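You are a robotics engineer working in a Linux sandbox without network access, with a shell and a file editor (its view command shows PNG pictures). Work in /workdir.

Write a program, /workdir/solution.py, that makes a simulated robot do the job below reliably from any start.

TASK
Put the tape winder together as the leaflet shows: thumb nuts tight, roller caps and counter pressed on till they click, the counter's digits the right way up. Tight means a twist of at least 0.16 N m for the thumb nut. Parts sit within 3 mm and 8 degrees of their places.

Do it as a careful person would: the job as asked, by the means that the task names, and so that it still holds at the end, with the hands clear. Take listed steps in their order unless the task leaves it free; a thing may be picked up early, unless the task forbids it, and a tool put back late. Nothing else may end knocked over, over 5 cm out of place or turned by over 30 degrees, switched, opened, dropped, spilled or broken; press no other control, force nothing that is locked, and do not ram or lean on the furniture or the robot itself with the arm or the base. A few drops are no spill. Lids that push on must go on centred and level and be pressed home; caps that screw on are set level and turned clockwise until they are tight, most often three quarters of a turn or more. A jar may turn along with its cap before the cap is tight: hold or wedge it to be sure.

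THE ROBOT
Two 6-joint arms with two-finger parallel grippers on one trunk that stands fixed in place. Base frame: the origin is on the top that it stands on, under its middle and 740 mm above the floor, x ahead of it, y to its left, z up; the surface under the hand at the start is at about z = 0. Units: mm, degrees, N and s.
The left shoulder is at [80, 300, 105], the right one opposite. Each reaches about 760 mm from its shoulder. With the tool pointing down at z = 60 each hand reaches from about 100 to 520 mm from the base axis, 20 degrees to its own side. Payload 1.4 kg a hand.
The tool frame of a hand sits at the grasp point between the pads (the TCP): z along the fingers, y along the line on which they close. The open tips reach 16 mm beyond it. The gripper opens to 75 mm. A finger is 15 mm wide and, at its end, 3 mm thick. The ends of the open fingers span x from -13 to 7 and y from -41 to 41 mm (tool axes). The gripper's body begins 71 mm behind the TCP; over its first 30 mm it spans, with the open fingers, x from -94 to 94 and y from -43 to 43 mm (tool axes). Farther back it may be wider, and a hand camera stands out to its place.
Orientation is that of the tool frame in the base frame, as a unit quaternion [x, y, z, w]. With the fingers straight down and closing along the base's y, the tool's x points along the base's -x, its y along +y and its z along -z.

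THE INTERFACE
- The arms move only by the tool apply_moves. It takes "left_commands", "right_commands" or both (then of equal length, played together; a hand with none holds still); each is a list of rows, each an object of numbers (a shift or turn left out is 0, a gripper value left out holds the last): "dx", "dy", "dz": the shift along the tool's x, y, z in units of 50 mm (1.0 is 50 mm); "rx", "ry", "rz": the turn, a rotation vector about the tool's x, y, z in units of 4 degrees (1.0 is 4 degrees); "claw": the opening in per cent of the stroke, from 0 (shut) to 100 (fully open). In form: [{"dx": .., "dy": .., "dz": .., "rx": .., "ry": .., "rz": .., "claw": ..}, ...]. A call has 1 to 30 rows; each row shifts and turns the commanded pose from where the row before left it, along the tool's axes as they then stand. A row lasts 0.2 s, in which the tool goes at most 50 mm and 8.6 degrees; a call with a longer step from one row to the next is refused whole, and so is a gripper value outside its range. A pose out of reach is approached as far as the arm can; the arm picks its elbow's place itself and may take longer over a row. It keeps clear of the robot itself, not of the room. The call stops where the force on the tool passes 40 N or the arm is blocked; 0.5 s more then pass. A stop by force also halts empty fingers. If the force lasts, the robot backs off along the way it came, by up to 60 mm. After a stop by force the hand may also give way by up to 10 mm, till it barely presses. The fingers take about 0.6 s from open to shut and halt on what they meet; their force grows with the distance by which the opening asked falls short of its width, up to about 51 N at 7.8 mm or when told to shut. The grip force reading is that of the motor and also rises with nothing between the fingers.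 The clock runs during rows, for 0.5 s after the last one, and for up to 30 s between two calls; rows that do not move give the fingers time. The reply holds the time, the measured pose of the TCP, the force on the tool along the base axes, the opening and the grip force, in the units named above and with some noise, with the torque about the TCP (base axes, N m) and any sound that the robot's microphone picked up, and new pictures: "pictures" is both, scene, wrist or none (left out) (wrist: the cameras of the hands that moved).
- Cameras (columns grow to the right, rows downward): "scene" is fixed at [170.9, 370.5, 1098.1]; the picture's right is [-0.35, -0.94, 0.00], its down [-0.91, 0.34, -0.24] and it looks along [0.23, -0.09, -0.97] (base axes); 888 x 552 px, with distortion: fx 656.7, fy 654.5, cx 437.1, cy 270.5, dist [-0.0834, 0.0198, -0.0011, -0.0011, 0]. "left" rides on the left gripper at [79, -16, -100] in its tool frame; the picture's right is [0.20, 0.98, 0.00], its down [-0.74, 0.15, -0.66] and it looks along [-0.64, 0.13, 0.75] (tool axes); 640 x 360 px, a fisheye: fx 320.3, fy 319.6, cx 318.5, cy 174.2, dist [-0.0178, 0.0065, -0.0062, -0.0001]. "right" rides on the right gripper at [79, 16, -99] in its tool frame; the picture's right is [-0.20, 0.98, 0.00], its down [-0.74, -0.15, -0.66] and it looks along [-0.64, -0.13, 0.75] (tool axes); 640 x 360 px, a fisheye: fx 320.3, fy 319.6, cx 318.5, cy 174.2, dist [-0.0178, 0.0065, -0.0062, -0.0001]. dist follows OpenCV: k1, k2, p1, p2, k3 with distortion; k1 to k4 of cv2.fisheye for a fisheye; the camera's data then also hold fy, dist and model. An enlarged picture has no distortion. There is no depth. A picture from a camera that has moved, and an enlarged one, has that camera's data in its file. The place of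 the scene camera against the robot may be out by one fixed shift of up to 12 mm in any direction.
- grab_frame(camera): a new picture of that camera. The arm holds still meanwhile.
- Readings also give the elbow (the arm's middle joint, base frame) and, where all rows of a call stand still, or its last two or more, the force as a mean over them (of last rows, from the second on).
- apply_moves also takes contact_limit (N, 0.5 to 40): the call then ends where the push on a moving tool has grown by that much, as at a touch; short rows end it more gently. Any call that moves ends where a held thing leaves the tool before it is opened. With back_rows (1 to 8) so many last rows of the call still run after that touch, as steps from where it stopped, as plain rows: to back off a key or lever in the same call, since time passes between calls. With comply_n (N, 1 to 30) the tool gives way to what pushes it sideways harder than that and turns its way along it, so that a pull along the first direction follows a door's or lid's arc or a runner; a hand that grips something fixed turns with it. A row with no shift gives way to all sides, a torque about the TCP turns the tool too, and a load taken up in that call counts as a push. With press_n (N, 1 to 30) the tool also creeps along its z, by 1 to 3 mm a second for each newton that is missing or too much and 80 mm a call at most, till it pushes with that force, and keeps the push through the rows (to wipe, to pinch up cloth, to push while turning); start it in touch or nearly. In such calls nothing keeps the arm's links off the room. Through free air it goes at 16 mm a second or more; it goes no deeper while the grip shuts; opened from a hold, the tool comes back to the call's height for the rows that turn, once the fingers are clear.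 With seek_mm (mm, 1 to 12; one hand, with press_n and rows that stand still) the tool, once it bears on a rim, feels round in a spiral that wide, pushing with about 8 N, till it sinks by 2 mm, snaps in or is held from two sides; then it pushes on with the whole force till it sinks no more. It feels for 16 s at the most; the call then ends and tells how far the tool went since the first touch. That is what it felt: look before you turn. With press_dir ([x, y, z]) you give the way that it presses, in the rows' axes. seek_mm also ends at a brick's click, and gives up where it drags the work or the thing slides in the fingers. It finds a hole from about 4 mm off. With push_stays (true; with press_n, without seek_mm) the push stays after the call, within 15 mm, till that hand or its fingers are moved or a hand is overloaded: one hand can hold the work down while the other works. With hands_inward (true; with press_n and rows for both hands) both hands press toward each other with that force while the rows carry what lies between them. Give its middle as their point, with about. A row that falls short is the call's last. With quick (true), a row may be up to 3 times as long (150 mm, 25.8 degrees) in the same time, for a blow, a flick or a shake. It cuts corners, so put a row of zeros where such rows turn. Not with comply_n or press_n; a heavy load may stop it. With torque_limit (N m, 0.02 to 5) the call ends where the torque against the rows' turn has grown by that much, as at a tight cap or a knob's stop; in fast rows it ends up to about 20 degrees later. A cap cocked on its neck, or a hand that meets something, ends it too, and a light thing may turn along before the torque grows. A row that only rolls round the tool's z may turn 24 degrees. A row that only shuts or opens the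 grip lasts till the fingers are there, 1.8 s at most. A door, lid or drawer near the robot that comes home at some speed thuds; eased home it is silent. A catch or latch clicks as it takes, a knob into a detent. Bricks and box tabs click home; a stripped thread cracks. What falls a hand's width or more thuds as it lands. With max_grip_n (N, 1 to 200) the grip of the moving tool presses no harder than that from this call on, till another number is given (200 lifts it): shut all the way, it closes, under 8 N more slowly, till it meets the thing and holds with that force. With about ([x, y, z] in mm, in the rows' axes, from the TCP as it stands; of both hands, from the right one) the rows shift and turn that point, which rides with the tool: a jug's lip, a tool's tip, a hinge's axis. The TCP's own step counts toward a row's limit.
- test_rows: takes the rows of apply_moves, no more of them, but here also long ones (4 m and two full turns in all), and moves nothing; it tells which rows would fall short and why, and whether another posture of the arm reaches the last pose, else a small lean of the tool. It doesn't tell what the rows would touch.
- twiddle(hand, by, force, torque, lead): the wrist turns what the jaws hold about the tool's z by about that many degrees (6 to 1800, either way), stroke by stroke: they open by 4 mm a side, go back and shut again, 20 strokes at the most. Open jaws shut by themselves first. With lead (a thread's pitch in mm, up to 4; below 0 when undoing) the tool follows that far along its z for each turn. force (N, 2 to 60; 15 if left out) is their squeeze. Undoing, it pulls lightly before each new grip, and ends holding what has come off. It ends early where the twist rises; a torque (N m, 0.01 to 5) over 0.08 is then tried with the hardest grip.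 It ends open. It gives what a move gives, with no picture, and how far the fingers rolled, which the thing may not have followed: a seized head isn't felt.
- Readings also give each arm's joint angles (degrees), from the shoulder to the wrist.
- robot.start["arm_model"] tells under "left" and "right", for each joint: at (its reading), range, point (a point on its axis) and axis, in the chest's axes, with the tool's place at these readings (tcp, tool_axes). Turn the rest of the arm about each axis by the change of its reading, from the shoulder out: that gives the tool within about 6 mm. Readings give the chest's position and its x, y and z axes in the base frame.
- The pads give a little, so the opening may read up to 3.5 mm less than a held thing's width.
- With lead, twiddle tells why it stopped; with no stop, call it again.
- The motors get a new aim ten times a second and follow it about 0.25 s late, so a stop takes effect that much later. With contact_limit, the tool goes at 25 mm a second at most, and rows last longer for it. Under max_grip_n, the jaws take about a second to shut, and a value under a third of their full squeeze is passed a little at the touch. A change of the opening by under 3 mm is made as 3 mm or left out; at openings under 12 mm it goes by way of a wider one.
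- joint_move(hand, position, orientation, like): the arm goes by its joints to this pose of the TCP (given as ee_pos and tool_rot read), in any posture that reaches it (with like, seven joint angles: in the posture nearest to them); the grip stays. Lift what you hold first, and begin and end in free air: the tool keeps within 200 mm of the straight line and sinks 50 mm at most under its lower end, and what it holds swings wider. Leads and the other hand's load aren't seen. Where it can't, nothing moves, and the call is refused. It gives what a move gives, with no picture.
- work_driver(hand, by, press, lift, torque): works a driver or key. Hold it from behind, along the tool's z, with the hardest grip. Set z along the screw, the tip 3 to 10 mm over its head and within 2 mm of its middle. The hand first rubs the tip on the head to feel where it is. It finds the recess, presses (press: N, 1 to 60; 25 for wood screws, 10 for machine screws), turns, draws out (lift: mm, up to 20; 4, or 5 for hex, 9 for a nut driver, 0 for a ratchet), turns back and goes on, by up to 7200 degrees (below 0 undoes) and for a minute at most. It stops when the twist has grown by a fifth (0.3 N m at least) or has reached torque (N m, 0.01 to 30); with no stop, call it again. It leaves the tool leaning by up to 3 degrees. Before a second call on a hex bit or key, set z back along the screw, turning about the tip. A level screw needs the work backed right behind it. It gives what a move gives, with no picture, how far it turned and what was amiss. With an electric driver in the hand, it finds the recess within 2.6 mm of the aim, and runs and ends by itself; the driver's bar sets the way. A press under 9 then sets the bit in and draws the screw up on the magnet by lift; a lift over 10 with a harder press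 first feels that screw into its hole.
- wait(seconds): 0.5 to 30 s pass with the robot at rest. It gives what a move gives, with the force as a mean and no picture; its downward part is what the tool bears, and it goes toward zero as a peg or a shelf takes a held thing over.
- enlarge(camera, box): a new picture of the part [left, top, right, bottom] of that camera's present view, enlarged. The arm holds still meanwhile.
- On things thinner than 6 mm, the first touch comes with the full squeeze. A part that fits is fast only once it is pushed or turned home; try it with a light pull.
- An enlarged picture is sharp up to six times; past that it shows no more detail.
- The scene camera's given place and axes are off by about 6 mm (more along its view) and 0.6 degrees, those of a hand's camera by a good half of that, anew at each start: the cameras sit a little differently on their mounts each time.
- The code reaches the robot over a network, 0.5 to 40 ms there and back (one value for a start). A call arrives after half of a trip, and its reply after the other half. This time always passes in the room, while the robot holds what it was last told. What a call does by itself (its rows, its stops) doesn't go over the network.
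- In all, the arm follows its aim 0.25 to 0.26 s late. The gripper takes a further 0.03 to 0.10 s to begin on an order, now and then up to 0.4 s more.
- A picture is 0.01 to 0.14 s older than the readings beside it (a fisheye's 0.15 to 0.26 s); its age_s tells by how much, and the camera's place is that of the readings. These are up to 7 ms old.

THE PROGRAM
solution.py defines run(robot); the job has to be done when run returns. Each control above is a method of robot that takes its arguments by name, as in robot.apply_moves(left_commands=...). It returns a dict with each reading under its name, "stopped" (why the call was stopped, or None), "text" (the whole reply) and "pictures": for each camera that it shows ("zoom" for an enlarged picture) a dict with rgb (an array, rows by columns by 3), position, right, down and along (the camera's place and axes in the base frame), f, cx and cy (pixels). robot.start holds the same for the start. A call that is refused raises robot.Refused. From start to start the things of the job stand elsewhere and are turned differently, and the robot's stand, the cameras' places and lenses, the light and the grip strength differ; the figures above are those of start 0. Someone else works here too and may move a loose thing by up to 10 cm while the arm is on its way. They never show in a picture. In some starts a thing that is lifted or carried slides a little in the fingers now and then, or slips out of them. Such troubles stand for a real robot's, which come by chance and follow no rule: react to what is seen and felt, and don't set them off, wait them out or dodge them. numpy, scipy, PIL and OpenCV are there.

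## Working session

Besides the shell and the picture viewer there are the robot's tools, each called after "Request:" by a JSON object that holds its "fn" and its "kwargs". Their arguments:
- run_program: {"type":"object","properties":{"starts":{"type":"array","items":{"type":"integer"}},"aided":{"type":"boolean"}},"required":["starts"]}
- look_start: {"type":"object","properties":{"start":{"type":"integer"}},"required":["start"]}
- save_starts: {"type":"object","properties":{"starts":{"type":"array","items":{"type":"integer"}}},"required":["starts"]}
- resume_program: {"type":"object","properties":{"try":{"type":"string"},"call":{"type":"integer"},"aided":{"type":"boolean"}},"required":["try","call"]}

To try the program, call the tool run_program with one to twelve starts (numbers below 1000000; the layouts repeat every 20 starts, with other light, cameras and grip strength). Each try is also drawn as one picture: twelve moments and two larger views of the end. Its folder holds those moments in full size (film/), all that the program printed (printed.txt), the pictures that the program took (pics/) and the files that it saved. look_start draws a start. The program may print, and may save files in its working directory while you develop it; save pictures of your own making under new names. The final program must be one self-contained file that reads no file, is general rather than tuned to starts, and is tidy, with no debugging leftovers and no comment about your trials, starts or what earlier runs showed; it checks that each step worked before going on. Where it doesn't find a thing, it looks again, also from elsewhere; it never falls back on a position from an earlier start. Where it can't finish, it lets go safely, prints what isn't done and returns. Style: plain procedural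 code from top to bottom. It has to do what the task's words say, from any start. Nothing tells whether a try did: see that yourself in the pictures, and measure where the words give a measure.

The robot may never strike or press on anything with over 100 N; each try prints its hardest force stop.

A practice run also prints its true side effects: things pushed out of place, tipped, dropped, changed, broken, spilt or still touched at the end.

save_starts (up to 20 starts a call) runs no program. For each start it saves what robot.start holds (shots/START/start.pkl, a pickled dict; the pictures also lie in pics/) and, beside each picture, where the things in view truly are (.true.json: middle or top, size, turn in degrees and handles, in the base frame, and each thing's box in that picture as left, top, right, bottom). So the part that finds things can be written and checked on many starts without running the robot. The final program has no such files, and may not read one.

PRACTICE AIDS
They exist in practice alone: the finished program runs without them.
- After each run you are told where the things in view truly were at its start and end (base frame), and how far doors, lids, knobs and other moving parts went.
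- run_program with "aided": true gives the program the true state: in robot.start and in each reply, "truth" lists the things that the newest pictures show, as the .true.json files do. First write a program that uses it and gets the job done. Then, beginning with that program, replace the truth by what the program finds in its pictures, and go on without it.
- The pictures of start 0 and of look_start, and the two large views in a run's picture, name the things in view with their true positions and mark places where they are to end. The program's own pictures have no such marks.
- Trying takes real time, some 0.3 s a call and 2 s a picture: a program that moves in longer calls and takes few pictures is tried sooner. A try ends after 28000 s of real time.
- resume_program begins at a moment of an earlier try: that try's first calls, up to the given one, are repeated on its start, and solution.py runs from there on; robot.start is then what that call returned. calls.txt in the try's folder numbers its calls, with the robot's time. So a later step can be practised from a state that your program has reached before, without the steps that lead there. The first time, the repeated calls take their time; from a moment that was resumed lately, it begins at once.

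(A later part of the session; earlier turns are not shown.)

```bash
cd /workdir; cat src/p3.py src/p4.py src/p5.py
```

```text
# ---------------------------------------------------------------- finding the camera, the base and the arm's errors

def park_right_arm():
    """Draws the idle right hand back from the work."""
    position = np.array(S.reply['right_ee_pos'])
    axes = Rotation.from_quat(S.reply['right_tool_rot']).as_matrix()
    way = np.array([210, -330, max(position[2], 150)]) - position
    count = int(np.linalg.norm(way) / 25) + 1
    row = dict(zip(('dx', 'dy', 'dz'), (axes.T @ way / count / 50).tolist()))
    take_in(S.robot.apply_moves(right_commands=[row] * count))


def calibrate_camera():
    """Finds how the camera sits on the hand from pictures of the fingers."""
    pictures = []
    for gap in (9, 41, 75):
        set_claw(gap)
        pictures.append(place_camera(box_picture(190, 80, 450, 280), np.eye(4)))

    def edges_of(picture, T):
        edges = np.vstack(picture.fingers.edges)
        return edges[in_frame(picture, project(picture, apply(T, edges[:, :3])))]

    T, share = fit_edges(pictures, edges_of, np.eye(4), (3, 3, 3, 0.35, 0.35, 0.35),
                         (45, 35, 25, 16, 10, 6, 4, 3, 2), np.eye(4))
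    note('fingers', untwist(T), share)
    if share > 0.6:
        S.mount = inv(T) @ S.mount
    return share > 0.6


def best_rectangle(points, votes, half_x, half_y):
    """The pose at which a rectangle covers the most votes in a view from above, and their mean there."""
    cells = np.array([(x, y, 0) for x in range(2 - half_x, half_x, 4) for y in range(2 - half_y, half_y, 4)])
    scores = np.array([correlate(votes, apply(turn(2, yaw), cells), 1, 4) for yaw in range(0, 180, 3)])
    yaw, row, column = np.unravel_index(scores.argmax(), scores.shape)
    return shift(*points[row, column, :2], 0) @ turn(2, 3 * yaw), scores.max()


def guess_base(picture):
    """Rough poses of the base from the green of its plate, both ways round."""
    points, colours, seen = view_from_above(picture, middle_of_view(picture), 380, 13, 4)
    logs = np.log((colours + 8) / (np.percentile(colours[seen], 70, axis=0) + 8))
    green = seen & (logs[..., 1] - logs[..., 0] > 0.17) & (logs[..., 1] - logs[..., 2] > 0.02)
    T, score = best_rectangle(points, green - 0.4 * (seen & ~green & (logs.mean(-1) > -0.8)), 135, 80)
    return [T, T @ turn(2, 180)] if score > 0.3 else []


def place_base(T):
    S.base.pose = T
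    for thing in S.things:
        if thing.seat is not None:
            thing.pose = T @ thing.seat


def find_base(picture):
    """The base's pose in a picture, with no knowledge of where it was, or None."""
    fits = []
    for guess in guess_base(picture):
        place_base(guess)
        T, _ = fit_thing(picture, S.base, guess, (30, 30, 30, 6, 6, 6), 20)
        fits.append(fit_thing(picture, S.base, T, (30, 30, 30, 6, 6, 6), 8))
    note('base guesses', [share for _, share in fits])
    T, share = max(fits, key=lambda fit: fit[1], default=(None, 0))
    return T if share > 0.55 else None


def search_base():
    """Looks round for the base and returns the picture that shows it."""
    for angle, distance, z, tilt in ((0, 250, 200, 20), (-15, 210, 190, 16), (15, 320, 220, 25), (-40, 250, 200, 20),
                                     (40, 250, 200, 20), (0, 370, 220, 28)):
        travel(hand_pose(polar(angle, distance, z), angle, tilt))
        picture = wide_picture()
        T = find_base(picture)
        if T is not None:
            place_base(T)
            return picture
    raise Trouble('the winder base was not found')


def fit_arm(sightings):
    """Fits the joints' offsets and flex, and the base's pose, to sightings of the base from several postures."""
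    first = true_pose(sightings[0][0]) @ sightings[0][1]
    level = shift(*first[:2, 3], 0) @ turn(2, heading(first[:3, 0]))
    loads = [weights(q) for q, _ in sightings]
    usual_flex = np.array([0, 0.09, 0.08, 0.6, 0.5, 0])
    spread = np.r_[1e-3, [4] * 5, 1e-3, 0.05, 0.1, 0.5, 0.7, 1e-3, 40, 40, 3, 0.02, 0.02, 10, [0.15] * 3, [0.3] * 3]

    def misfit(x):
        x = x * spread
        to_base, mount = inv(level @ twist(x[12:18])), twist(x[18:])
        return np.concatenate([untwist(to_base @ forward(q + x[:6] + (usual_flex + x[6:12]) * load) @ mount @ seen)
                               / (0.5, 0.5, 0.4, 0.1, 0.1, 0.15) for (q, seen), load in zip(sightings, loads)])

    result = least_squares(lambda x: np.r_[misfit(x), x], np.zeros(24), loss='soft_l1', f_scale=2, max_nfev=25)
    x = result.x * spread
    S.offset, S.flex, S.base.pose = x[:6], usual_flex + x[6:12], level @ twist(x[12:18])
    S.tool = true_pose(S.q)
    note('arm', len(sightings), x[:12], 'rms', misfit(result.x).reshape(-1, 6).std(0)) if len(sightings) > 10 else 0
    return twist(x[18:])


def pose_looking_at(point, yaw, tilt, distance):
    """The tool's pose from which the camera sees the point at a distance, well clear of the fingers."""
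    T = hand_pose((0, 0, 0), yaw, tilt)
    return shift(*(point - apply(T @ S.mount, distance * np.array([0, -0.42, 0.91])))) @ T


def calibrate_arm():
    """Looks at the base from many postures to learn how far the joint readings are from the truth."""
    loose = (10, 10, 10, 3, 3, 3)
    picture = search_base()
    sightings = [(picture.q, inv(picture.tool) @ S.base.pose)]
    fit_arm(sightings)
    for x, yaw, tilt, distance in ((0, 0, 20, 260), (40, -35, 15, 240), (-40, -45, 32, 250), (-50, 0, 40, 230),
                                   (-40, 40, 30, 230), (30, 45, 18, 230), (70, 10, 5, 200), (60, -60, 20, 210),
                                   (-60, -15, 20, 200), (0, 15, 35, 280)):
        point = apply(S.base.pose, (x, 0, 20))
        T = pose_looking_at(point, bearing(point) + yaw, tilt, distance)
        travel(true_pose(raised(T, 125)))
        picture = wide_picture()
        T = swing_onto_edges(picture, S.base, S.base.pose, 6 if len(sightings) < 5 else 2)
        T, share = fit_thing(picture, S.base, T, loose, 7)
        if share > 0.55:
            sightings.append((picture.q, inv(picture.tool) @ T))
            mount = fit_arm(sightings)
    if len(sightings) < 6:
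        raise Trouble('the base was not seen well enough to guide the arm')
    S.mount = mount @ S.mount
    note(len(sightings), 'base', untwist(S.base.pose))
    S.things.append(S.base)
    plate = apply(T, [(x, y, PLATE_HEIGHT) for x in range(-120, 121, 10) for y in range(-70, 71, 10)])
    pixels = project(picture, plate)
    S.balance = PLATE_COLOUR / np.median(sample(picture.image, pixels[in_frame(picture, pixels)]), axis=0)


def begin(robot):
    vars(S).clear()
    S.robot, S.held, S.started, S.things, S.clicked = robot, None, None, [], False
    S.aim, S.offset, S.flex, S.bias, S.balance = None, np.zeros(6), np.zeros(6), np.zeros(6), np.ones(3)
    S.base = SimpleNamespace(name='winder base', form=BASE, reach=157, pose=np.eye(4), seat=None)
    take_in(robot.start)
    S.aim, S.command = S.q, forward(S.q)
    camera = robot.start['pictures']['left']
    seat = shift(*camera['position'])
    seat[:3, :3] = Rotation.from_matrix(np.c_[camera['right'], camera['down'], camera['along']]).as_matrix()
    S.mount = inv(S.tool) @ seat
    S.lens = as_picture(camera)
    park_right_arm()
    travel(true_pose(raised(hand_pose(S.tool[:3, 3], bearing(S.tool[:3, 3]), 20), 200)))
    for angle in (25, 50, -20, 0):
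        travel(hand_pose(polar(angle, 250, 200), angle, 20))
        if calibrate_camera():
            return
    raise Trouble('the fingers were not seen clearly')


# ---------------------------------------------------------------- finding the parts

def new_part(name, pose):
    return SimpleNamespace(name=name, pose=pose, seat=None, share=1, **vars(KINDS[name]))


def colour_misfit(picture, part, T):
    """How unlike its kind a part at T is in colour."""
    points = apply(T, part.patch)
    pixels = project(picture, points)
    seen = in_frame(picture, pixels) & unhidden(picture, points, part)
    return np.median(colour_gap(sample(picture.image, pixels[seen]), part.colour)) if seen.mean() > 0.3 else 9


def guess_parts(picture, name):
    """Rough poses of upright parts of a kind, from the colour and the edges of their upper side."""
    sort = KINDS[name]
    level, step = sort.patch[0, 2], 1.25 if sort.reach < 40 else 2
    points, colours, seen = view_from_above(picture, middle_of_view(picture), 300, TRAY_FLOOR + level, step)
    directions = edge_directions(colours, 0.9) * seen[..., None]
    alike = (colour_gap(colours, sort.colour) < 1.3) & seen
    edges = outline(sort.form, np.array([0, 0, 999]))
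    edges = edges[(np.abs(edges[:, 2] - level) < 2.5) & (np.abs(edges[:, 5]) < 0.1)]
    yaws = range(0, 360, 10 if name == 'counter' else 360)
    scores = []
    for yaw in yaws:
        spots, along = apply(turn(2, yaw), edges[:, :3]), doubled(*apply(turn(2, yaw), edges[:, 3:]).T[:2])
        score = sum(correlate(directions[..., k], spots, along[:, k], step) for k in (0, 1))
        scores.append(score * (correlate(alike, apply(turn(2, yaw), sort.patch), 1, step) > 0.55))
    best, guesses = np.max(scores, axis=0), []
    while best.max() > 0.25 and len(guesses) < 6:
        row, column = np.unravel_index(best.argmax(), best.shape)
        yaw = yaws[np.argmax([score[row, column] for score in scores])]
        guesses.append(shift(*points[row, column, :2], TRAY_FLOOR) @ turn(2, yaw))
        cv2.circle(best, (int(column), int(row)), int(1.3 * sort.reach / step), 0, -1)
    return guesses


def face_knob(picture, T):
    """A crank's pose, turned so that its knob lies on the darkest place of the picture."""
    knob = post(*KNOB, 0, 4, 16)[:, :3]
    poses = [T @ turn(2, yaw) for yaw in range(0, 360, 3)]
    return min(poses, key=lambda P: sample(picture.image, project(picture, apply(P, knob))).mean())


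def over_plate(T):
    return (np.abs(apply(inv(S.base.pose), T[:3, 3])[:2]) < (135, 80)).all()


def over_leaflet(T):
    x, y, _ = apply(inv(S.base.pose), T[:3, 3])
    return abs(x) < 300 and y > 215


def spot_parts(picture, name):
    """The loose upright parts of a kind that a picture shows, each with the share of its edges that are seen."""
    found = []
    for guess in guess_parts(picture, name):
        if over_plate(guess):
            ray = picture.eye - apply(guess, (0, 0, KINDS[name].patch[0, 2]))
            guess = shift(*ray / ray[2] * (PLATE_HEIGHT - TRAY_FLOOR)) @ guess
        if name == 'crank flange':
            guess = face_knob(picture, guess)
        part = new_part(name, guess)
        part.pose, part.share = fit_thing(picture, part, guess, (4, 4, 2, 0.2, 0.2, 6), 2.5)
        if part.share > 0.55 and colour_misfit(picture, part, part.pose) < 1.2 and not over_leaflet(part.pose):
            found.append(part)
    return found


def look_towards(point, distance=290):
    """Brings the camera over a point, or as near to that as the arm can, and takes a wide picture."""
    tilt = np.interp(radius(point), (300, 700), (14, 33))
    T = pose_looking_at(point, bearing(point), tilt, distance)
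    travel(true_pose(raised(T, 130)))
    return wide_picture()


def known(name):
    return [thing for thing in S.things if thing.name == name]


def forget(part):
    S.things = [thing for thing in S.things if thing is not part]


def take_stock(picture, names):
    """Adds the parts that a picture shows to the known ones, and keeps the best seen where there are too many."""
    found = [part for name in names for part in spot_parts(picture, name)]
    for part in sorted(found, key=lambda part: -part.share - part.reach / 200):
        if all(apart(part.pose, other.pose) > 0.8 * (part.reach + other.reach) for other in S.things[1:]):
            S.things.append(part)
            note('found', part.name, part.pose[:3, 3], heading(part.pose[:3, 0]), part.share)
            if len(known(part.name)) > sum(job.name == part.name for job in JOBS):
                forget(min(known(part.name), key=lambda other: other.share + (other.seat is not None)))


def tray_views():
    return apply(S.base.pose, [(-285, 40, 0), (285, 20, 0), (-285, 120, 0), (285, 110, 0)])


def survey():
    """Looks for the parts on both sides of the base."""
    for point in tray_views():
        take_stock(look_towards(point), KINDS)


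def search(name, near):
    """Looks for one more part of a kind: near a point first, then on the trays and all round the base."""
    count = len(known(name))
    around = apply(S.base.pose, [(x, y, 0) for x, y in ((0, 0), (-130, 100), (130, 100), (200, -100), (0, -130),
                                                        (-200, -100), (400, 60))])
    for point in [near] + sorted([*tray_views(), *around], key=lambda point: np.linalg.norm(point - near)):
        take_stock(look_towards(np.r_[point[:2], 0]), [name])
        if len(known(name)) > count:
            return
    raise Trouble('a ' + name + ' was not found standing upright')


# ---------------------------------------------------------------- planning a grasp

def grasp_pose(part, yaw, tilt, side=0):
    """The tool's pose with the part's axis between the pads and the fingertips at the part's height for that."""
    T = hand_pose((0, 0, 0), yaw, tilt, side)
    pinch = apply(T, (0.6 + 0.15 * (tilt - 20), 0, 16))
    lowest = apply(T, (7, 0, 16))[2] - abs(np.sin(np.radians(side))) * grip_width(part, yaw) / 2
    return shift(*(part.pose[:3, 3] - (pinch[0], pinch[1], lowest - part.grip_z))) @ T


def grip_width(part, yaw):
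    """The part's width between fingers that face along yaw."""
    if part.name == 'counter':
        return 32 if abs(np.cos(np.radians(yaw - heading(part.pose[:3, 0])))) > 0.7 else 40
    return 24 if 'flange' in part.name else 2 * part.reach


def within_reach(T):
    """Whether the arm reaches T with something to spare."""
    outward = polar(bearing(T[:3, 3]), 10, 0) - polar(0, 0, 0)
    return all(readings_for(shift(*spare) @ T) is not None for spare in (outward + (0, 0, 6), -outward))


def awkwardness(T, room):
    """A cost for working at T with that much room round the hand."""
    away = abs(wrap(heading(T[:3, 1]) - 90 - bearing(T[:3, 3])))
    return away / 10 + away**2 / 1000 + 1.5 * max(0, 16 - room) if room > 4 else np.inf


def plan_placing(part, grip, width, job):
    """The cost of the best way to seat a part that is held so, and its turn on the seat."""
    options = []
    for spin in [0] if part.keyed else range(0, 360, 10):
        T = S.base.pose @ job.seat @ turn(2, spin) @ inv(grip)
        swung = [S.base.pose @ job.seat @ turn(2, spin + side * job.swing) @ inv(grip) for side in (-1, 1)]
        if all(within_reach(P) and within_reach(shift(0, 0, job.top + 10) @ P) for P in [T] + swung):
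            room = min(clearance(T, width + 12, part), clearance(shift(0, 0, job.mouth) @ T, width, part))
            options.append((awkwardness(T, room), spin))
    return min(options, default=(np.inf, None))


def plan_grasp(part, job, steepest):
    """The best yaw, tilt and sideways tilt to take a part for a job, or None."""
    yaws = bearing(part.pose[:3, 3]) + np.arange(-70, 71, 10)
    if part.name == 'counter':
        yaws = heading(part.pose[:3, 0]) + np.arange(0, 360, 90)
    options = []
    for tilt in range(10, steepest + 1, 3):
        for yaw in yaws:
            for side in (0, -5, 5, -10, 10) if part.name == 'counter' else (0,):
                T = grasp_pose(part, yaw, tilt, side)
                if within_reach(T):
                    room = clearance(T, min(75, grip_width(part, yaw) + 18), part)
                    options.append((awkwardness(T, room) + 0.5 * abs(tilt - 16) + 0.7 * abs(side), yaw, tilt, side))
    best, choice = np.inf, None
    for cost, yaw, tilt, side in sorted(options):
        if cost < best:
            grip = inv(grasp_pose(part, yaw, tilt)) @ part.pose
            cost += plan_placing(part, grip, grip_width(part, yaw), job)[0]
        if cost < best:
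            best, choice = cost, (yaw, tilt, side)
    note('plan', part.name, choice, best)
    return choice


def job(name, place, z, mouth, inside, play, top=0, cant=0, swing=0):
    """Where a part goes on the base. Its foot meets its guide at the height mouth, with that much play, is on the
    guide below the height inside, and has to clear the height top before. It is offered with a cant, and needs room
    for a swing to both sides. The job keeps the heights as counted from the seat."""
    return SimpleNamespace(name=name, seat=shift(*place, z), mouth=mouth - z, inside=inside - z, play=play,
                           top=max(mouth, top) - z, cant=cant, swing=swing)


JOBS = ([job('counter', SOCKET, 14, 21.85, 19.5, 1.1)] +
        [job('lower flange', place, 17.5, 67.1, 65, 1.5) for place in SPINDLES] +
        [job('empty core', SPINDLES[1], 20.5, 37.5, 35, 1.1, top=67, cant=8),
         job('full roll', SPINDLES[0], 20.5, 37.5, 35, 1.1, top=67, cant=8),
         job('upper flange', SPINDLES[0], 40.7, 67.1, 65, 1.5),
         job('crank flange', SPINDLES[1], 40.7, 67.1, 65, 1.5)] +
        [job('thumb nut', place, 58.3, 67.1, 66.7, 1, swing=40) for place in SPINDLES] +
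        [job('guide roller', place, 17.5, 51.9, 49.5, 1.1) for place in PINS] +
        [job('roller cap', place, 44, 51.9, 50.9, 1) for place in PINS])
```

```bash
cd /workdir; cat src/p6.py
```

```text
# ---------------------------------------------------------------- taking a part

def joint_shifts(point, goal):
    """The turns of the waist, shoulder and wrist that bring a point on the hand to a goal, and the way in mm
    that each of them makes up."""
    carried = apply(inv(S.tool), point)
    joints = np.eye(6)[[0, 1, 3]]
    rates = np.array([apply(true_pose(S.q + 0.1 * unit), carried) - point for unit in joints]).T / 0.1
    turns = np.linalg.solve(rates, goal - point)
    return turns[:, None] * joints, turns * np.linalg.norm(rates, axis=0)


def settle(point, goal, tolerances):
    """Brings a point on the hand to a goal. Joints stick and jump, so each one that is too far off backs away and
    creeps in from the same side every time, until it comes to rest near enough."""
    carried = apply(inv(S.tool), point)
    for _ in range(4):
        turns, ways = joint_shifts(apply(S.tool, carried), goal)
        off = np.abs(ways) > tolerances
        if not off.any():
            return
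        moving = turns[off].any(0)
        goal_q = S.q + turns[off].sum(0)
        end = goal_q + moving * (FRICTION + BACKLASH + S.bias)
        start = end - moving * (2 * (FRICTION + BACKLASH) + RUN_UP)
        run_up = [end - moving * RUN_UP * share for share in np.linspace(0.9, 0, 7)]
        command([start, start] + run_up + [end], 12)
        S.bias = np.clip(S.bias + 0.5 * moving * (goal_q - S.q), -0.5, 0.5)
        note('   settle', ways, '->', joint_shifts(apply(S.tool, carried), goal)[1], S.bias)


def rise(height):
    steer([raised(S.tool, S.tool[2, 3] + height)])


def look_at_loose(part, slack):
    """Updates a loose part's pose from a close picture; tells whether it was seen there."""
    picture = close_picture(apply(part.pose, outer_points(part.form)), 2.5 * slack + 10)
    T, share = fit_thing(picture, part, upright(part.pose), (5, 5, 2, 0.2, 0.2, 6 if part.keyed else 0.01), slack)
    seen = share > 0.55 and colour_misfit(picture, part, T) < 1.6
    note('loose', part.name, T[:3, 3], 'moved', T[:3, 3] - part.pose[:3, 3], share, colour_misfit(picture, part, T))
    if seen:
        part.pose = T
    return seen


def follow(part, slack):
    """Updates a loose part's pose; if it has gone, looks for it and gives up this try."""
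    if not look_at_loose(part, slack):
        forget(part)
        rise(40)
        search(part.name, part.pose[:3, 3])
        raise Trouble('the ' + part.name + ' was not where it had been')


def look_in_hand():
    """Updates the held part's pose in the fingers."""
    part = S.held
    expected = S.tool @ S.grip
    picture = close_picture(apply(expected, outer_points(part.form)), 25)
    fits = [fit_thing(picture, part, expected, (2, 2, 2, 2, 2, 2 if part.keyed else 0.01), 2.5)]
    if fits[0][1] < 0.7:
        pinch = S.tool @ shift(0, 0, 10)
        for slid in (shift(0, 0, -5), *(pinch @ turn(1, angle) @ inv(pinch) for angle in (-10, 10))):
            fits.append(fit_thing(picture, part, slid @ expected, (3, 1, 4, 2, 6, 2 if part.keyed else 0.01), 3))
    T, share = max(fits, key=lambda fit: fit[1] + 0.08 * (fit is fits[0]))
    note('held', part.name, untwist(inv(expected) @ T), share)
    if share < 0.5 or not holding():
        raise Trouble('the ' + part.name + ' was not seen in the fingers')
    S.grip = inv(S.tool) @ T


def holding():
    return S.width - 5 < S.gap < S.width + 3


def take(part, yaw, tilt, side):
    S.width = grip_width(part, yaw)
    set_claw(S.width + 18)
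    T = grasp_pose(part, yaw, tilt, side)
    travel(true_pose(raised(T, T[2, 3] + part.height - part.grip_z + 18)))
    follow(part, 6)
    T = grasp_pose(part, yaw, tilt, side)
    steer([raised(T, T[2, 3] + 16), need(shift(0, 0, 4) @ T)], step=12)
    for _ in range(3):
        follow(part, 3)
        goal = grasp_pose(part, yaw, tilt, side)[:3, 3]
        ways = joint_shifts(S.tool[:3, 3], goal)[1]
        if (np.abs(ways) < 2).all():
            break
        settle(S.tool[:3, 3], goal, (1.8, 1.4, 1.6))
        if (np.abs(ways) < 7).all():
            break
    note('grasp miss', untwist(inv(S.tool) @ grasp_pose(part, yaw, tilt, side)))
    set_claw(0, part.squeeze)
    note('gap', S.gap, S.width, S.reply['left_finger_force'])
    if not holding():
        set_claw(S.width + 18)
        raise Trouble('the fingers did not close on the ' + part.name)
    if not part.keyed:
        part.pose = shift(*part.pose[:3, 3]) @ turn(2, yaw)
    S.held, S.grip = part, inv(S.tool) @ part.pose
    S.grip[:3, :3] = (inv(grasp_pose(part, yaw, tilt)) @ part.pose)[:3, :3]
    S.grip = shift(0, -apply(S.grip, (0, 0, part.grip_z + 5))[1], 0) @ S.grip


def let_go():
    """Opens the fingers, takes them clear and returns the part that they held."""
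    part = S.held
    relax()
    part.pose, S.held = S.tool @ S.grip, None
    set_claw(S.width + 12)
    rise(40)
    return part


# ---------------------------------------------------------------- putting a part on

def look_at_base():
    """Updates the poses of the base and of all that is on it, and returns the picture."""
    picture = box_picture(130, 0, 510, 230)
    T, share = fit_thing(picture, S.base, upright(S.base.pose), (3, 3, 1.5, 0.3, 0.3, 1), 3)
    note('base', untwist(inv(upright(S.base.pose)) @ T), share)
    if share < 0.5:
        raise Trouble('the base was not where it had been')
    place_base(T)
    return picture


def look_at_work():
    """Updates the poses of the base and of the held part."""
    expected = S.tool @ S.grip
    T, share = fit_thing(look_at_base(), S.held, expected, (0.5, 0.5, 0.5, 0.5, 0.5, 0.5), 1.5)
    note('held?', untwist(inv(expected) @ T), share)
    if share < 0.6 or np.abs(untwist(inv(expected) @ T)).max() > 0.35 or not holding():
        look_in_hand()


def over_seat(job, spin, height, cant=0):
    """The tool's pose with the held part at a height over its seat, canted towards the hand."""
    return S.base.pose @ job.seat @ shift(0, 0, height) @ turn(2, spin) @ turn(1, -cant) @ inv(S.grip)


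def off_seat(job):
    """The held part's pose as seen from its seat."""
    return inv(S.base.pose @ job.seat) @ S.tool @ S.grip


def way_to_mouth(job):
    """A canted ring aims a little short, so that its low side dips past the hub's edge."""
    aim = apply(S.base.pose @ job.seat, (0, 0, job.mouth)) - 0.2 * job.cant * (S.tool @ S.grip)[:3, 0]
    return joint_shifts((S.tool @ S.grip)[:3, 3], aim)


def line_up(job, spin):
    """Brings the held part to where the shoulder alone will lower it onto its guide."""
    steer([need(over_seat(job, spin, job.mouth + 9, job.cant))], step=10)
    for _ in range(6):
        look_at_work()
        turns, ways = way_to_mouth(job)
        askew = angle_between(S.tool, over_seat(job, spin, 0, job.cant))
        note('line up', ways, 'askew', askew)
        if askew > 3:
            steer([need(over_seat(job, spin, job.mouth + 9, job.cant))], step=10)
        elif np.hypot(ways[0], ways[2]) < job.play and ways[1] > 1:
            return
        else:
            goal = true_pose(S.q + turns[0] + turns[2] + turns[1] * (1 - 7 / ways[1])) @ S.grip
            settle((S.tool @ S.grip)[:3, 3], goal[:3, 3], (0.6 * job.play, 3, 0.6 * job.play))
    raise Trouble('the ' + job.name + ' could not be lined up')


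def bear(*forces):
    """Leads the joints so that the held part pushes with each of these forces in turn."""
    leads = [lead_for(S.q, force, S.grip[:3, 3]) for force in forces]
    command([S.q + lead + FRICTION * np.clip(lead, -1, 1) for lead in leads for _ in range(3)], step=12)


def relax():
    command([S.q] * 2, step=12)


def on_guide(job):
    x, y, z = off_seat(job)[:3, 3]
    return z < job.inside and np.hypot(x, y) < 1.2 + 0.6 * (job.inside - z)


def put_on(job):
    """Carries the held part to its guide and lowers it onto that."""
    rise(25)
    look_in_hand()
    spin = plan_placing(S.held, S.grip, S.gap, job)[1]
    if spin is None:
        raise Trouble('the ' + job.name + ' cannot be put on as it lies in the fingers')
    travel(true_pose(raised(over_seat(job, spin, job.top + 16), 0)))
    look_at_work()
    if job.top > job.mouth:
        steer([need(over_seat(job, spin, job.top + 7))], step=10)
    for _ in range(6):
        line_up(job, spin)
        turns, ways = way_to_mouth(job)
        steer([S.q + turns[1] * (1 + 8 / ways[1])], step=3)
        if job.cant:
            bear(2.5 * (S.tool @ S.grip)[:3, 0] + (0, 0, -4))
        if off_seat(job)[2, 3] > job.inside - 2.5:
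            look_at_work()
        note('lowered', untwist(off_seat(job)), 'inside', job.inside, S.reply['left_contact_force'])
        if on_guide(job):
            return
    raise Trouble('the ' + job.name + ' did not find its guide')


def spin_on_seat(job):
    return heading(off_seat(job)[:3, 0])


def slide_home(job):
    """Lowers the held part along its guide, and jiggles it where it sticks."""
    spin = 0 if S.held.keyed else spin_on_seat(job)
    for _ in range(9):
        height = off_seat(job)[2, 3]
        heights = np.linspace(height, max(height - 14, 0), 4)[1:]
        steer([need(over_seat(job, spin, z)) for z in heights], step=5, pause=False, push=(0, 0, -3))
        note('down', untwist(off_seat(job)), S.reply['left_contact_force'])
        if off_seat(job)[2, 3] < 2:
            return
        if off_seat(job)[2, 3] > height - 2:
            bear((3, 0, -2), (-3, 0, -2), (0, 3, -2), (0, -3, -2), (0, 0, -2))


def press_home(job):
    """Presses the held part down, harder and harder, till it clicks."""
    spin = 0 if S.held.keyed else spin_on_seat(job)
    steer([need(over_seat(job, spin, max(off_seat(job)[2, 3] - 4, 1)))], step=5, pause=False, push=(0, 0, -3))
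    set_claw(0)
    for force in (10, 16, 21, 26, 30, 34, 37, 42):
        if S.clicked:
            return
        bear((0, 0, -force))
        note('press', force, S.reply['left_contact_force'], untwist(off_seat(job)))
    if not S.clicked:
        raise Trouble('the ' + job.name + ' did not click')


def stroke_ends(job, spin):
    """How far the hand can swing round the held nut to both sides."""
    def free(spin):
        return all(within_reach(T) and clearance(T, S.width + 12, S.held) > 4
                   for T in (over_seat(job, spin, 0), over_seat(job, spin, job.mouth)))

    first = last = spin
    while first < spin + 60 and free(first + 10):
        first += 10
    while last > spin - 60 and free(last - 10):
        last -= 10
    return first, last


def regrip(job, grip, spin, height, force):
    """Opens the fingers, swings them back round the nut and shuts them again."""
    relax()
    set_claw(S.width + 12)
    S.grip = grip
    spins = np.linspace(spin - (spin - spin_on_seat(job)) % 360, spin, 14)[1:]
    steer([need(over_seat(job, turned_to, height)) for turned_to in spins], pause=False)
    set_claw(0, force)
    S.grip = inv(S.tool) @ S.base.pose @ job.seat @ shift(0, 0, height) @ turn(2, spin)
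    if not holding():
        raise Trouble('the fingers did not close on the thumb nut')


def screw_home(job):
    """Turns the held nut clockwise, stroke by stroke, till it resists at its seat, and then tightens it."""
    grip, spin, height = S.grip, spin_on_seat(job), off_seat(job)[2, 3]
    first, last = stroke_ends(job, spin)
    set_claw(0, 14)
    for stroke in range(int(4000 / max(first - last, 40))):
        try:
            steer([need(over_seat(job, turned_to, height)) for turned_to in np.arange(spin - 5, last - 1, -5)],
                  pause=False, push=(0, 0, -3), torque_limit=0.18)
            height -= THREAD_PITCH * (spin - last) / 360
            resists = False
        except Stop:
            resists = 'torque' in S.reply['stopped']
        if resists or stroke % 4 == 0:
            relax()
            look_at_work()
            note('stroke', stroke, first - last, 'expected', height, untwist(off_seat(job)), resists)
            height = off_seat(job)[2, 3]
        if (resists or height < -0.2) and height < 1:
            regrip(job, grip, spin_on_seat(job) + max(wrap(first - 10 - spin_on_seat(job)), 1), height, 40)
            if tighten(job, height, last):
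                return
        spin = first
        regrip(job, grip, spin, height, 14)
    raise Trouble('the thumb nut did not come tight')


def tighten(job, height, last):
    """Turns the nut on in small steps till the twist is well over what is asked, or the stroke is used up."""
    spin = spin_on_seat(job)
    for turned_to in spin - np.arange(1.5, min((spin - last) % 360, 45), 1.5):
        steer([need(over_seat(job, turned_to, height))], pause=False, push=(0, 0, -2))
        twist_on_nut = S.reply['left_wrist_torque'][2]
        note('   tighten', turned_to, spin_on_seat(job), twist_on_nut, (S.aim - S.q)[5])
        if twist_on_nut > TIGHT and (S.q - S.aim)[5] * STIFFNESS[5] > TIGHT:
            return True
    return False
```

```bash
cd /workdir; cat src/p7.py src/p8.py src/dbg.py src/t0.py
```

```text
# ---------------------------------------------------------------- drawing a far part nearer

def find_tray(part):
    """The pose of the tray that a part stands on, from the colour of the floor round the part."""
    picture = look_towards(part.pose[:3, 3] - (polar(bearing(part.pose[:3, 3]), 50, 0) - polar(0, 0, 0)))
    points, colours, seen = view_from_above(picture, part.pose[:3, 3], 260, 8, 4)
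    seen[seen] = unhidden(picture, points[seen])
    away = np.linalg.norm(points - part.pose[:3, 3], axis=-1) - part.reach
    alike = colour_gap(colours, S.balance * np.median(colours[seen & (away < 25)], axis=0)) < 1.2
    T, score = best_rectangle(points, seen * (1.5 * alike - 0.5), 116, 116)
    note('tray', untwist(T), score)
    return T


def free_spots(part, tray):
    """Places on a tray to which a part can slide in a straight line."""
    limit = 102 - part.reach
    ticks = np.linspace(-limit, limit, 11)
    start, spots = part.pose[:3, 3], []
    for spot in apply(tray, [(x, y, start[2]) for x in ticks for y in ticks]):
        way = np.linspace(start, spot, 12)[2:]
        if all(np.linalg.norm((way - other.pose[:3, 3])[:, :2], axis=1).min() > part.reach + other.reach + 5
               for other in S.things[1:] if other is not part):
            spots.append(spot)
    return spots


def fingertip_pose(point, tilt, roll):
    """The tool's pose with the lowest corner of the shut fingers at a point."""
    T = hand_pose((0, 0, 0), bearing(point), tilt) @ turn(2, roll)
    tips = apply(T, [(x, y, 17) for x in (-6, 0.5, 7) for y in (-2.8, 2.8)])
    return shift(*(point - np.r_[tips[:, :2].mean(0), tips[:, 2].min()])) @ T


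def finger_place(part):
    """Where a fingertip drags a part: on the near side of a flange's disc, else in the middle of its top."""
    foot = part.pose[:3, 3]
    if 'flange' in part.name:
        return polar(bearing(foot), radius(foot) - 29, foot[2] + 3)
    return foot + (0, 0, part.height - 5 * (part.name in ('full roll', 'empty core')))


def plan_drag(part, tray):
    """The tilt and roll of the hand, and the way for the part, that bring it nearest, or None."""
    start, options = finger_place(part), []
    for tilt in range(25, 56, 5):
        for roll in (0, -45, -90, 90):
            T = fingertip_pose(start, tilt, roll)
            if within_reach(T) and clearance(T, 0, part) > 10:
                for spot in sorted(free_spots(part, tray), key=radius):
                    way = spot - part.pose[:3, 3]
                    cost = max(radius(spot), 550) + 0.15 * np.linalg.norm(way) + 0.3 * tilt + 0.03 * abs(roll)
                    if radius(spot) < radius(part.pose[:3, 3]) - 12:
                        options.append((cost, tilt, roll, way))
    for _, tilt, roll, way in sorted(options, key=lambda option: option[0]):
        if all(clearance(fingertip_pose(start + share * way, tilt, roll), 0, part) > 10 for share in (1, 0.7, 0.35)):
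            return tilt, roll, way
    return None


def drag(part, tilt, roll, way):
    """Lays a fingertip on a part that is too far to grasp and slides it over its tray."""
    note('drag', tilt, roll, way)
    set_claw(0)
    T = fingertip_pose(finger_place(part), tilt, roll)
    travel(true_pose(raised(T, T[2, 3] + 40)))
    follow(part, 8)
    start = finger_place(part)
    steer([raised(fingertip_pose(start, tilt, roll), T[2, 3] + 12)])
    steer([need(fingertip_pose(start, tilt, roll))], push=(0, 0, -3))
    note('finger', (S.tool - fingertip_pose(start, tilt, roll))[:3, 3], S.reply['left_contact_force'])
    count = int(np.linalg.norm(way) / 35) + 1
    for done in range(count):
        held = inv(S.tool) @ part.pose
        goals = [need(fingertip_pose(start + (done + share) / count * way, tilt, roll)) for share in (0.3, 0.65, 1)]
        steer(goals, step=8, pause=False, push=1.5 * way / np.linalg.norm(way) + (0, 0, -4))
        note('finger', (S.tool - true_pose(goals[-1]))[:3, 3], S.reply['left_contact_force'])
        part.pose[:2, 3] = (S.tool @ held)[:2, 3]
        if not look_at_loose(part, 10):
            break
    relax()
    rise(35)


# ---------------------------------------------------------------- the job

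def fetch(job):
    """Takes the nearest loose part for a job, after drawing it nearer if it is too far."""
    if all(part.seat is not None for part in known(job.name)):
        search(job.name, S.base.pose[:3, 3])
    part = min([part for part in known(job.name) if part.seat is None], key=lambda part: radius(part.pose[:3, 3]))
    for _ in range(4):
        grasp = plan_grasp(part, job, 34)
        way = None if grasp else plan_drag(part, find_tray(part))
        if not way:
            break
        drag(part, *way)
    grasp = grasp or plan_grasp(part, job, 46)
    if not grasp:
        raise Trouble('there is no way to take the ' + part.name)
    take(part, *grasp)


def look_at_seat(job, part):
    """Looks for a part on its guide; if it is there, updates its pose and returns that as seen from its seat."""
    picture = look_at_base()
    seat = S.base.pose @ job.seat
    fits = []
    for height in np.arange(0, job.mouth + 3, 4):
        expected = seat @ shift(0, 0, height)
        fits.append(fit_thing(picture, part, expected, (0.7, 0.7, 3, 1.5, 1.5, 5 if part.keyed else 0.01), 2.5))
        if fits[-1][1] > 0.75:
            break
    T, share = max(fits, key=lambda fit: fit[1])
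    note('on seat', part.name, untwist(inv(seat) @ T), share, colour_misfit(picture, part, T))
    if share > 0.5 and colour_misfit(picture, part, T) < 1.6:
        part.pose = T
        return inv(seat) @ T
    return None


def seated(job, part):
    T = look_at_seat(job, part)
    return T is not None and np.linalg.norm(T[:3, 3]) < 2 and angle_between(np.eye(4), T) < 6


def fit_part(job):
    """One try at a job; a part that is on its guide already is taken there."""
    if S.started:
        grasp = plan_grasp(S.started, job, 46)
        if not grasp:
            raise Trouble('there is no way to take the ' + job.name + ' again')
        take(S.started, *grasp)
    elif not S.held:
        fetch(job)
    if not (S.started and on_guide(job)):
        S.started = None
        put_on(job)
    S.started = S.held
    {'counter': press_home, 'roller cap': press_home, 'thumb nut': screw_home}.get(job.name, slide_home)(job)
    part = let_go()
    if not seated(job, part):
        raise Trouble('the ' + job.name + ' was not seen at its place')
    part.seat = job.seat


def put_back():
    """Sets the held part down where it was taken."""
    T = upright(S.held.pose) @ inv(S.grip)
    rise(25)
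    travel(true_pose(raised(T, T[2, 3] + 25)))
    steer([need(shift(0, 0, 8) @ T), need(T)], step=5, push=(0, 0, -2))
    let_go()


def recover(job):
    """Gets the hand clear after a trouble and finds out where the part has got to."""
    part = S.held or S.started
    if S.held and not S.started:
        set_claw(0, part.squeeze)
        if holding():
            rise(25)
            try:
                look_in_hand()
                if lean(S.tool @ S.grip) < 20 and plan_placing(part, S.grip, S.gap, job)[1] is not None:
                    return
            except Trouble:
                note('not seen in the fingers')
                pass
            if holding():
                put_back()
                return
    if S.held:
        let_go()
    else:
        relax()
        rise(40)
    S.started = None
    if part:
        forget(part)
        lost_at = part.pose[:3, 3]
        if over_plate(part.pose):
            look_towards(apply(S.base.pose @ job.seat, (0, 0, 0)), 200)
            if look_at_seat(job, part) is not None:
                S.things.append(part)
                S.started = part
                return
        search(job.name, lost_at)


def do_job(job):
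    S.started, S.clicked = None, False
    for attempt in range(8):
        try:
            if attempt:
                recover(job)
            fit_part(job)
            return
        except Trouble as trouble:
            note('TROUBLE', trouble)
            print('Trying again:', trouble)
    raise Trouble('the ' + job.name + ' could not be fitted')


def withdraw():
    """Lets go of what is held and takes the hand clear."""
    try:
        if S.held and not S.started and holding():
            put_back()
        elif S.held:
            let_go()
        travel(hand_pose(polar(10, 200, 200), 10, 20))
    except Trouble as trouble:
        print('The hand could not withdraw fully:', trouble)


def run(robot):
    left = list(JOBS)
    try:
        begin(robot)
        calibrate_arm()
        survey()
        while left:
            note('=====', left[0].name, checkpoint(left[0].name))
            do_job(left[0])
            left.pop(0)
    except (Trouble, robot.Refused) as trouble:
        print('Giving up:', trouble)
    withdraw()
    print('Not done: ' + ', '.join(job.name for job in left) if left else 'The tape winder is put together.')


# ================= development hooks
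import pickle,time,traceback
np.set_printoptions(precision=2,suppress=True,linewidth=200)
DBG=SimpleNamespace(draw=False,n=0,moves=[],shots=[],calls=0,cmd=np.eye(4),t0=time.time())
def note(*w):
    with open('log.txt','a') as f: print('[%d]'%DBG.calls,*[round(float(x),2) if isinstance(x,(float,np.floating)) else x for x in w],file=f)
class Spy:
    def __init__(s,r): s.r=r;s.start=r.start;s.Refused=r.Refused
    def __getattr__(s,k):
        def f(**a):
            DBG.calls+=1
            for r in a.get('left_commands',[]): DBG.cmd=DBG.cmd@twist([r.get(n,0)*u for n,u in zip(('dx','dy','dz','rx','ry','rz'),(50,50,50,4,4,4))])
            o=getattr(s.r,k)(**a)
            if k not in('enlarge','grab_frame','test_rows'):
                L=[l for l in o['text'].split('\n') if l.strip() and not l.startswith(('left joints','right joints','left_','right_','chest','t:'))]
                if 0: pass
                elif L: note('   >>',k,{x:y for x,y in a.items() if 'commands' not in x},'|',' / '.join(L))
            return o
        return f
_take_in=take_in
def take_in(r):
    _take_in(r)
    DBG.moves.append(dict(cmd=DBG.cmd,raw=np.delete(r['left_joint angles'],2),pos=r['left_ee_pos'],rot=r['left_tool_rot'],call=DBG.calls,t=r['t'],aim=(S.q if S.aim is None else S.aim).copy(),q=S.q.copy(),tool=S.tool,F=r['left_contact_force'],M=r['left_wrist_torque'],gap=S.gap,gf=r['left_finger_force'],stopped=r['stopped'],held=S.held.name if S.held else None))
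def overlay(picture,T,edges,tag):
    img=picture.image.astype(np.uint8).copy();k=1.5
    img=cv2.resize(img,None,fx=k,fy=k,interpolation=cv2.INTER_CUBIC)
    if len(edges):
        for u in project(picture,apply(T,edges[:,:3])): cv2.circle(img,tuple(np.round(((u+.5)*k-.5)*16).astype(int).tolist()),14,(255,0,255),-1,cv2.LINE_AA,4)
    cv2.putText(img,'%d c%d %s'%(DBG.n,DBG.calls,tag),(4,22),0,.8,(255,255,0),2,cv2.LINE_AA)
    cv2.imwrite('v%03d.jpg'%DBG.n,img[...,::-1],[1,88]);DBG.n+=1
_fit_thing=fit_thing
def fit_thing(picture,thing,expected,spread,slack):
    T,share=_fit_thing(picture,thing,expected,spread,slack);pictures=[picture]
    if getattr(DBG,'draw',True):
        for p in pictures: overlay(p,T,visible_edges(p,thing,T),'%s %.2f'%(thing.name,share))
        if getattr(DBG,'keep',False): DBG.shots.append(dict(call=DBG.calls,name=thing.name,T=T,expected=expected,share=share,held=thing is S.held,pics=[{**{k:v for k,v in vars(p).items() if not k.startswith('tensor')},'image':p.image.round().astype(np.uint8)} for p in pictures]))
    return T,share
def checkpoint(tag=''):
    pickle.dump({k:v for k,v in vars(S).items() if k not in('robot','reply')},open('ck%d.pkl'%DBG.calls,'wb'))
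def restore(robot,run,call):
    import glob
    vars(S).update(pickle.load(open(glob.glob('/workdir/runs/%s*/ck%d.pkl'%(run,call))[0],'rb')));S.robot=robot;S.reply=robot.start;DBG.calls=call;DBG.draw=DBG.keep=True;S.command=getattr(S,'command',forward(S.aim));S.started=getattr(S,'started',None);S.clicked=getattr(S,'clicked',False)
    S.base.form=BASE
    for p in S.things:
        if p.name in KINDS: vars(p).update(vars(KINDS[p.name]))
_run=run
def run(robot):
    try: _run(Spy(robot))
    except Exception: note(traceback.format_exc());print(traceback.format_exc()[-600:])
    note('real s',time.time()-DBG.t0,'sim t',S.reply['t'])
    pickle.dump(dict(moves=DBG.moves,shots=DBG.shots,S={k:v for k,v in vars(S).items() if k not in('robot','reply')}),open('log.pkl','wb'))
_do_job=do_job
def do_job(job):
    DBG.draw=True
    _do_job(job)
```

```bash
cd /workdir; ls runs | tail -6; d=$(ls -d runs/030_start9*); grep -n 'TROUBLE\|=====' $d/log.txt | cut -c1-150; grep -v 'settle\|found' $d/log.txt | sed 's/np.float64//g' | awk '/===== lower flange/{c++} c>=2' | cut -c1-200 | head -70
```

```text
029_start4
030_start10
030_start12
030_start13
030_start9
off
20:[56] ===== counter None
27:[66] TROUBLE the counter was not seen in the fingers
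30:[72] TROUBLE a place is out of reach
33:[78] TROUBLE a place is out of reach
36:[84] TROUBLE a place is out of reach
55:[106] ===== lower flange None
89:[148] ===== lower flange None
113:[189] TROUBLE the lower flange was not where it had been
126:[215] TROUBLE the lower flange was not where it had been
150:[258] TROUBLE the lower flange was not where it had been
163:[284] TROUBLE the lower flange was not where it had been
187:[327] TROUBLE the lower flange was not where it had been
202:[349] TROUBLE there is no way to take the lower flange
215:[375] TROUBLE the lower flange was not where it had been
228:[401] TROUBLE the lower flange was not where it had been
[148] ===== lower flange None
[148] plan lower flange None inf
[151] tray [695.01 436.99   0.     0.     0.    51.  ] 0.76
[151] drag 50 90 [-69.46 -35.21   0.  ]
[155] loose lower flange [783.96 452.76   0.49] moved [ 8.94  3.78 -3.78] 0.76 0.28
[157] finger [-3.39 -2.08 -1.87] [-1.8, -0.6, 4.2]
[158] finger [-1.18 -0.99 -4.42] [4.7, 1.3, 3.1]
[159] loose lower flange [783.9  452.82  -0.41] moved [20.74 10.9  -0.9 ] 0.84 0.3
[160] finger [-1.97 -1.4  -4.11] [3.8, 1.2, 3.0]
[161] loose lower flange [783.47 452.88  -0.08] moved [23.26 12.93  0.33] 0.84 0.31
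[162] finger [-1.17 -1.54 -3.69] [4.3, 0.4, 1.4]
[163] loose lower flange [783.15 452.74   0.19] moved [21.7  12.51  0.26] 0.81 0.31
[165] plan lower flange None inf
[168] tray [683.15 444.74   0.     0.     0.    51.  ] 0.74
[168] drag 50 90 [-71.74 -45.56   0.  ]
[172] loose lower flange [783.79 452.8    0.45] moved [0.64 0.06 0.27] 0.76 0.28
[174] finger [-2.56 -1.03 -2.21] [-5.6, -0.8, 4.4]
[175] finger [-2.1  -1.46 -4.23] [4.3, 1.1, 1.7]
[176] loose lower flange [760.6  435.25   0.42] moved [ 0.14 -1.62 -0.04] 0.11 0.35
[178] plan lower flange None inf
[181] tray [688.45 448.86   0.     0.     0.    45.  ] 0.73
[181] drag 45 -90 [-120.37  -20.24    0.  ]
[185] loose lower flange [756.15 435.59  -0.03] moved [-4.3  -1.27 -0.48] 0.03 1.69
[189] TROUBLE the lower flange was not where it had been
[191] plan lower flange None inf
[194] tray [687.7  448.64   0.     0.     0.    48.  ] 0.74
[194] drag 50 90 [-69.37 -47.46   0.  ]
[198] loose lower flange [784.76 453.11   0.71] moved [ 9.06  4.47 -2.95] 0.75 0.28
[200] finger [ 0.42 -1.92 -1.69] [6.2, 1.0, 4.2]
[201] finger [-1.03 -2.45 -4.56] [3.7, 0.7, 3.3]
[202] loose lower flange [763.11 434.91  -0.07] moved [ 2.99 -1.21 -0.78] 0.1 0.33
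[204] plan lower flange None inf
[207] tray [688.12 448.12   0.     0.     0.    45.  ] 0.73
[207] drag 45 -90 [-120.37  -20.24    0.  ]
[211] loose lower flange [756.5  435.76   0.35] moved [-3.62 -0.36 -0.37] 0.03 1.67
[215] TROUBLE the lower flange was not where it had been
[217] plan lower flange None inf
[220] tray [687.71 444.3    0.     0.     0.    48.  ] 0.74
[220] drag 50 90 [-70.21 -35.36   0.  ]
[224] loose lower flange [785.29 453.27   0.75] moved [ 9.58  4.98 -2.31] 0.78 0.29
[226] finger [-2.11 -1.04 -1.84] [0.3, -0.4, 4.0]
[227] finger [-1.17 -0.94 -4.61] [4.3, 0.4, 3.6]
[228] loose lower flange [784.93 453.02  -0.27] moved [22.04 11.66 -1.02] 0.83 0.34
[229] finger [-1.39 -0.59 -4.33] [4.2, 1.0, 3.0]
[230] loose lower flange [784.85 452.62  -0.15] moved [23.35 11.68  0.12] 0.82 0.34
[231] finger [-0.82 -1.08 -4.29] [3.6, 1.6, 3.3]
[232] loose lower flange [784.64 452.37  -0.34] moved [22.28 12.96 -0.2 ] 0.81 0.31
[234] plan lower flange None inf
[237] tray [684.64 444.37   0.     0.     0.    51.  ] 0.74
[237] drag 50 90 [-71.74 -45.56   0.  ]
[241] loose lower flange [785.43 452.26   0.4 ] moved [ 0.79 -0.11  0.74] 0.75 0.28
[243] finger [-0.6   0.01 -2.19] [-3.7, -1.0, 1.9]
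[244] finger [-1.33 -1.85 -4.52] [4.6, 1.3, 3.9]
[245] loose lower flange [761.71 434.89   2.05] moved [0.88 0.29 1.65] 0.13 0.43
[247] plan lower flange None inf
[250] tray [692.83 446.61   0.     0.     0.    45.  ] 0.73
[250] drag 45 -90 [-116.37  -20.24    0.  ]
[254] loose lower flange [758.34 432.91  -0.1 ] moved [-2.49 -1.7  -0.49] 0.02 1.77
[258] TROUBLE the lower flange was not where it had been
[260] plan lower flange None inf
[263] tray [684.67 444.45   0.     0.     0.    51.  ] 0.73
[263] drag 50 90 [-72.6  -34.38   0.  ]
[267] loose lower flange [785.34 453.02   0.77] moved [ 8.67  4.58 -2.8 ] 0.74 0.28
[269] finger [-0.07 -1.6  -2.16] [-1.8, -0.4, 3.0]
[270] finger [-1.5  -0.81 -4.42] [8.3, 1.1, 2.7]
[271] loose lower flange [759.25 436.23   3.21] moved [-0.37 -5.83  2.43] 0.16 0.35
[273] plan lower flange None inf
[276] tray [683.63 450.06   0.     0.     0.    45.  ] 0.73
[276] drag 45 -90 [-116.31  -32.31    0.  ]
[280] loose lower flange [760.75 455.76   3.42] moved [ 1.12 13.7   2.64] 0.09 1.07
```

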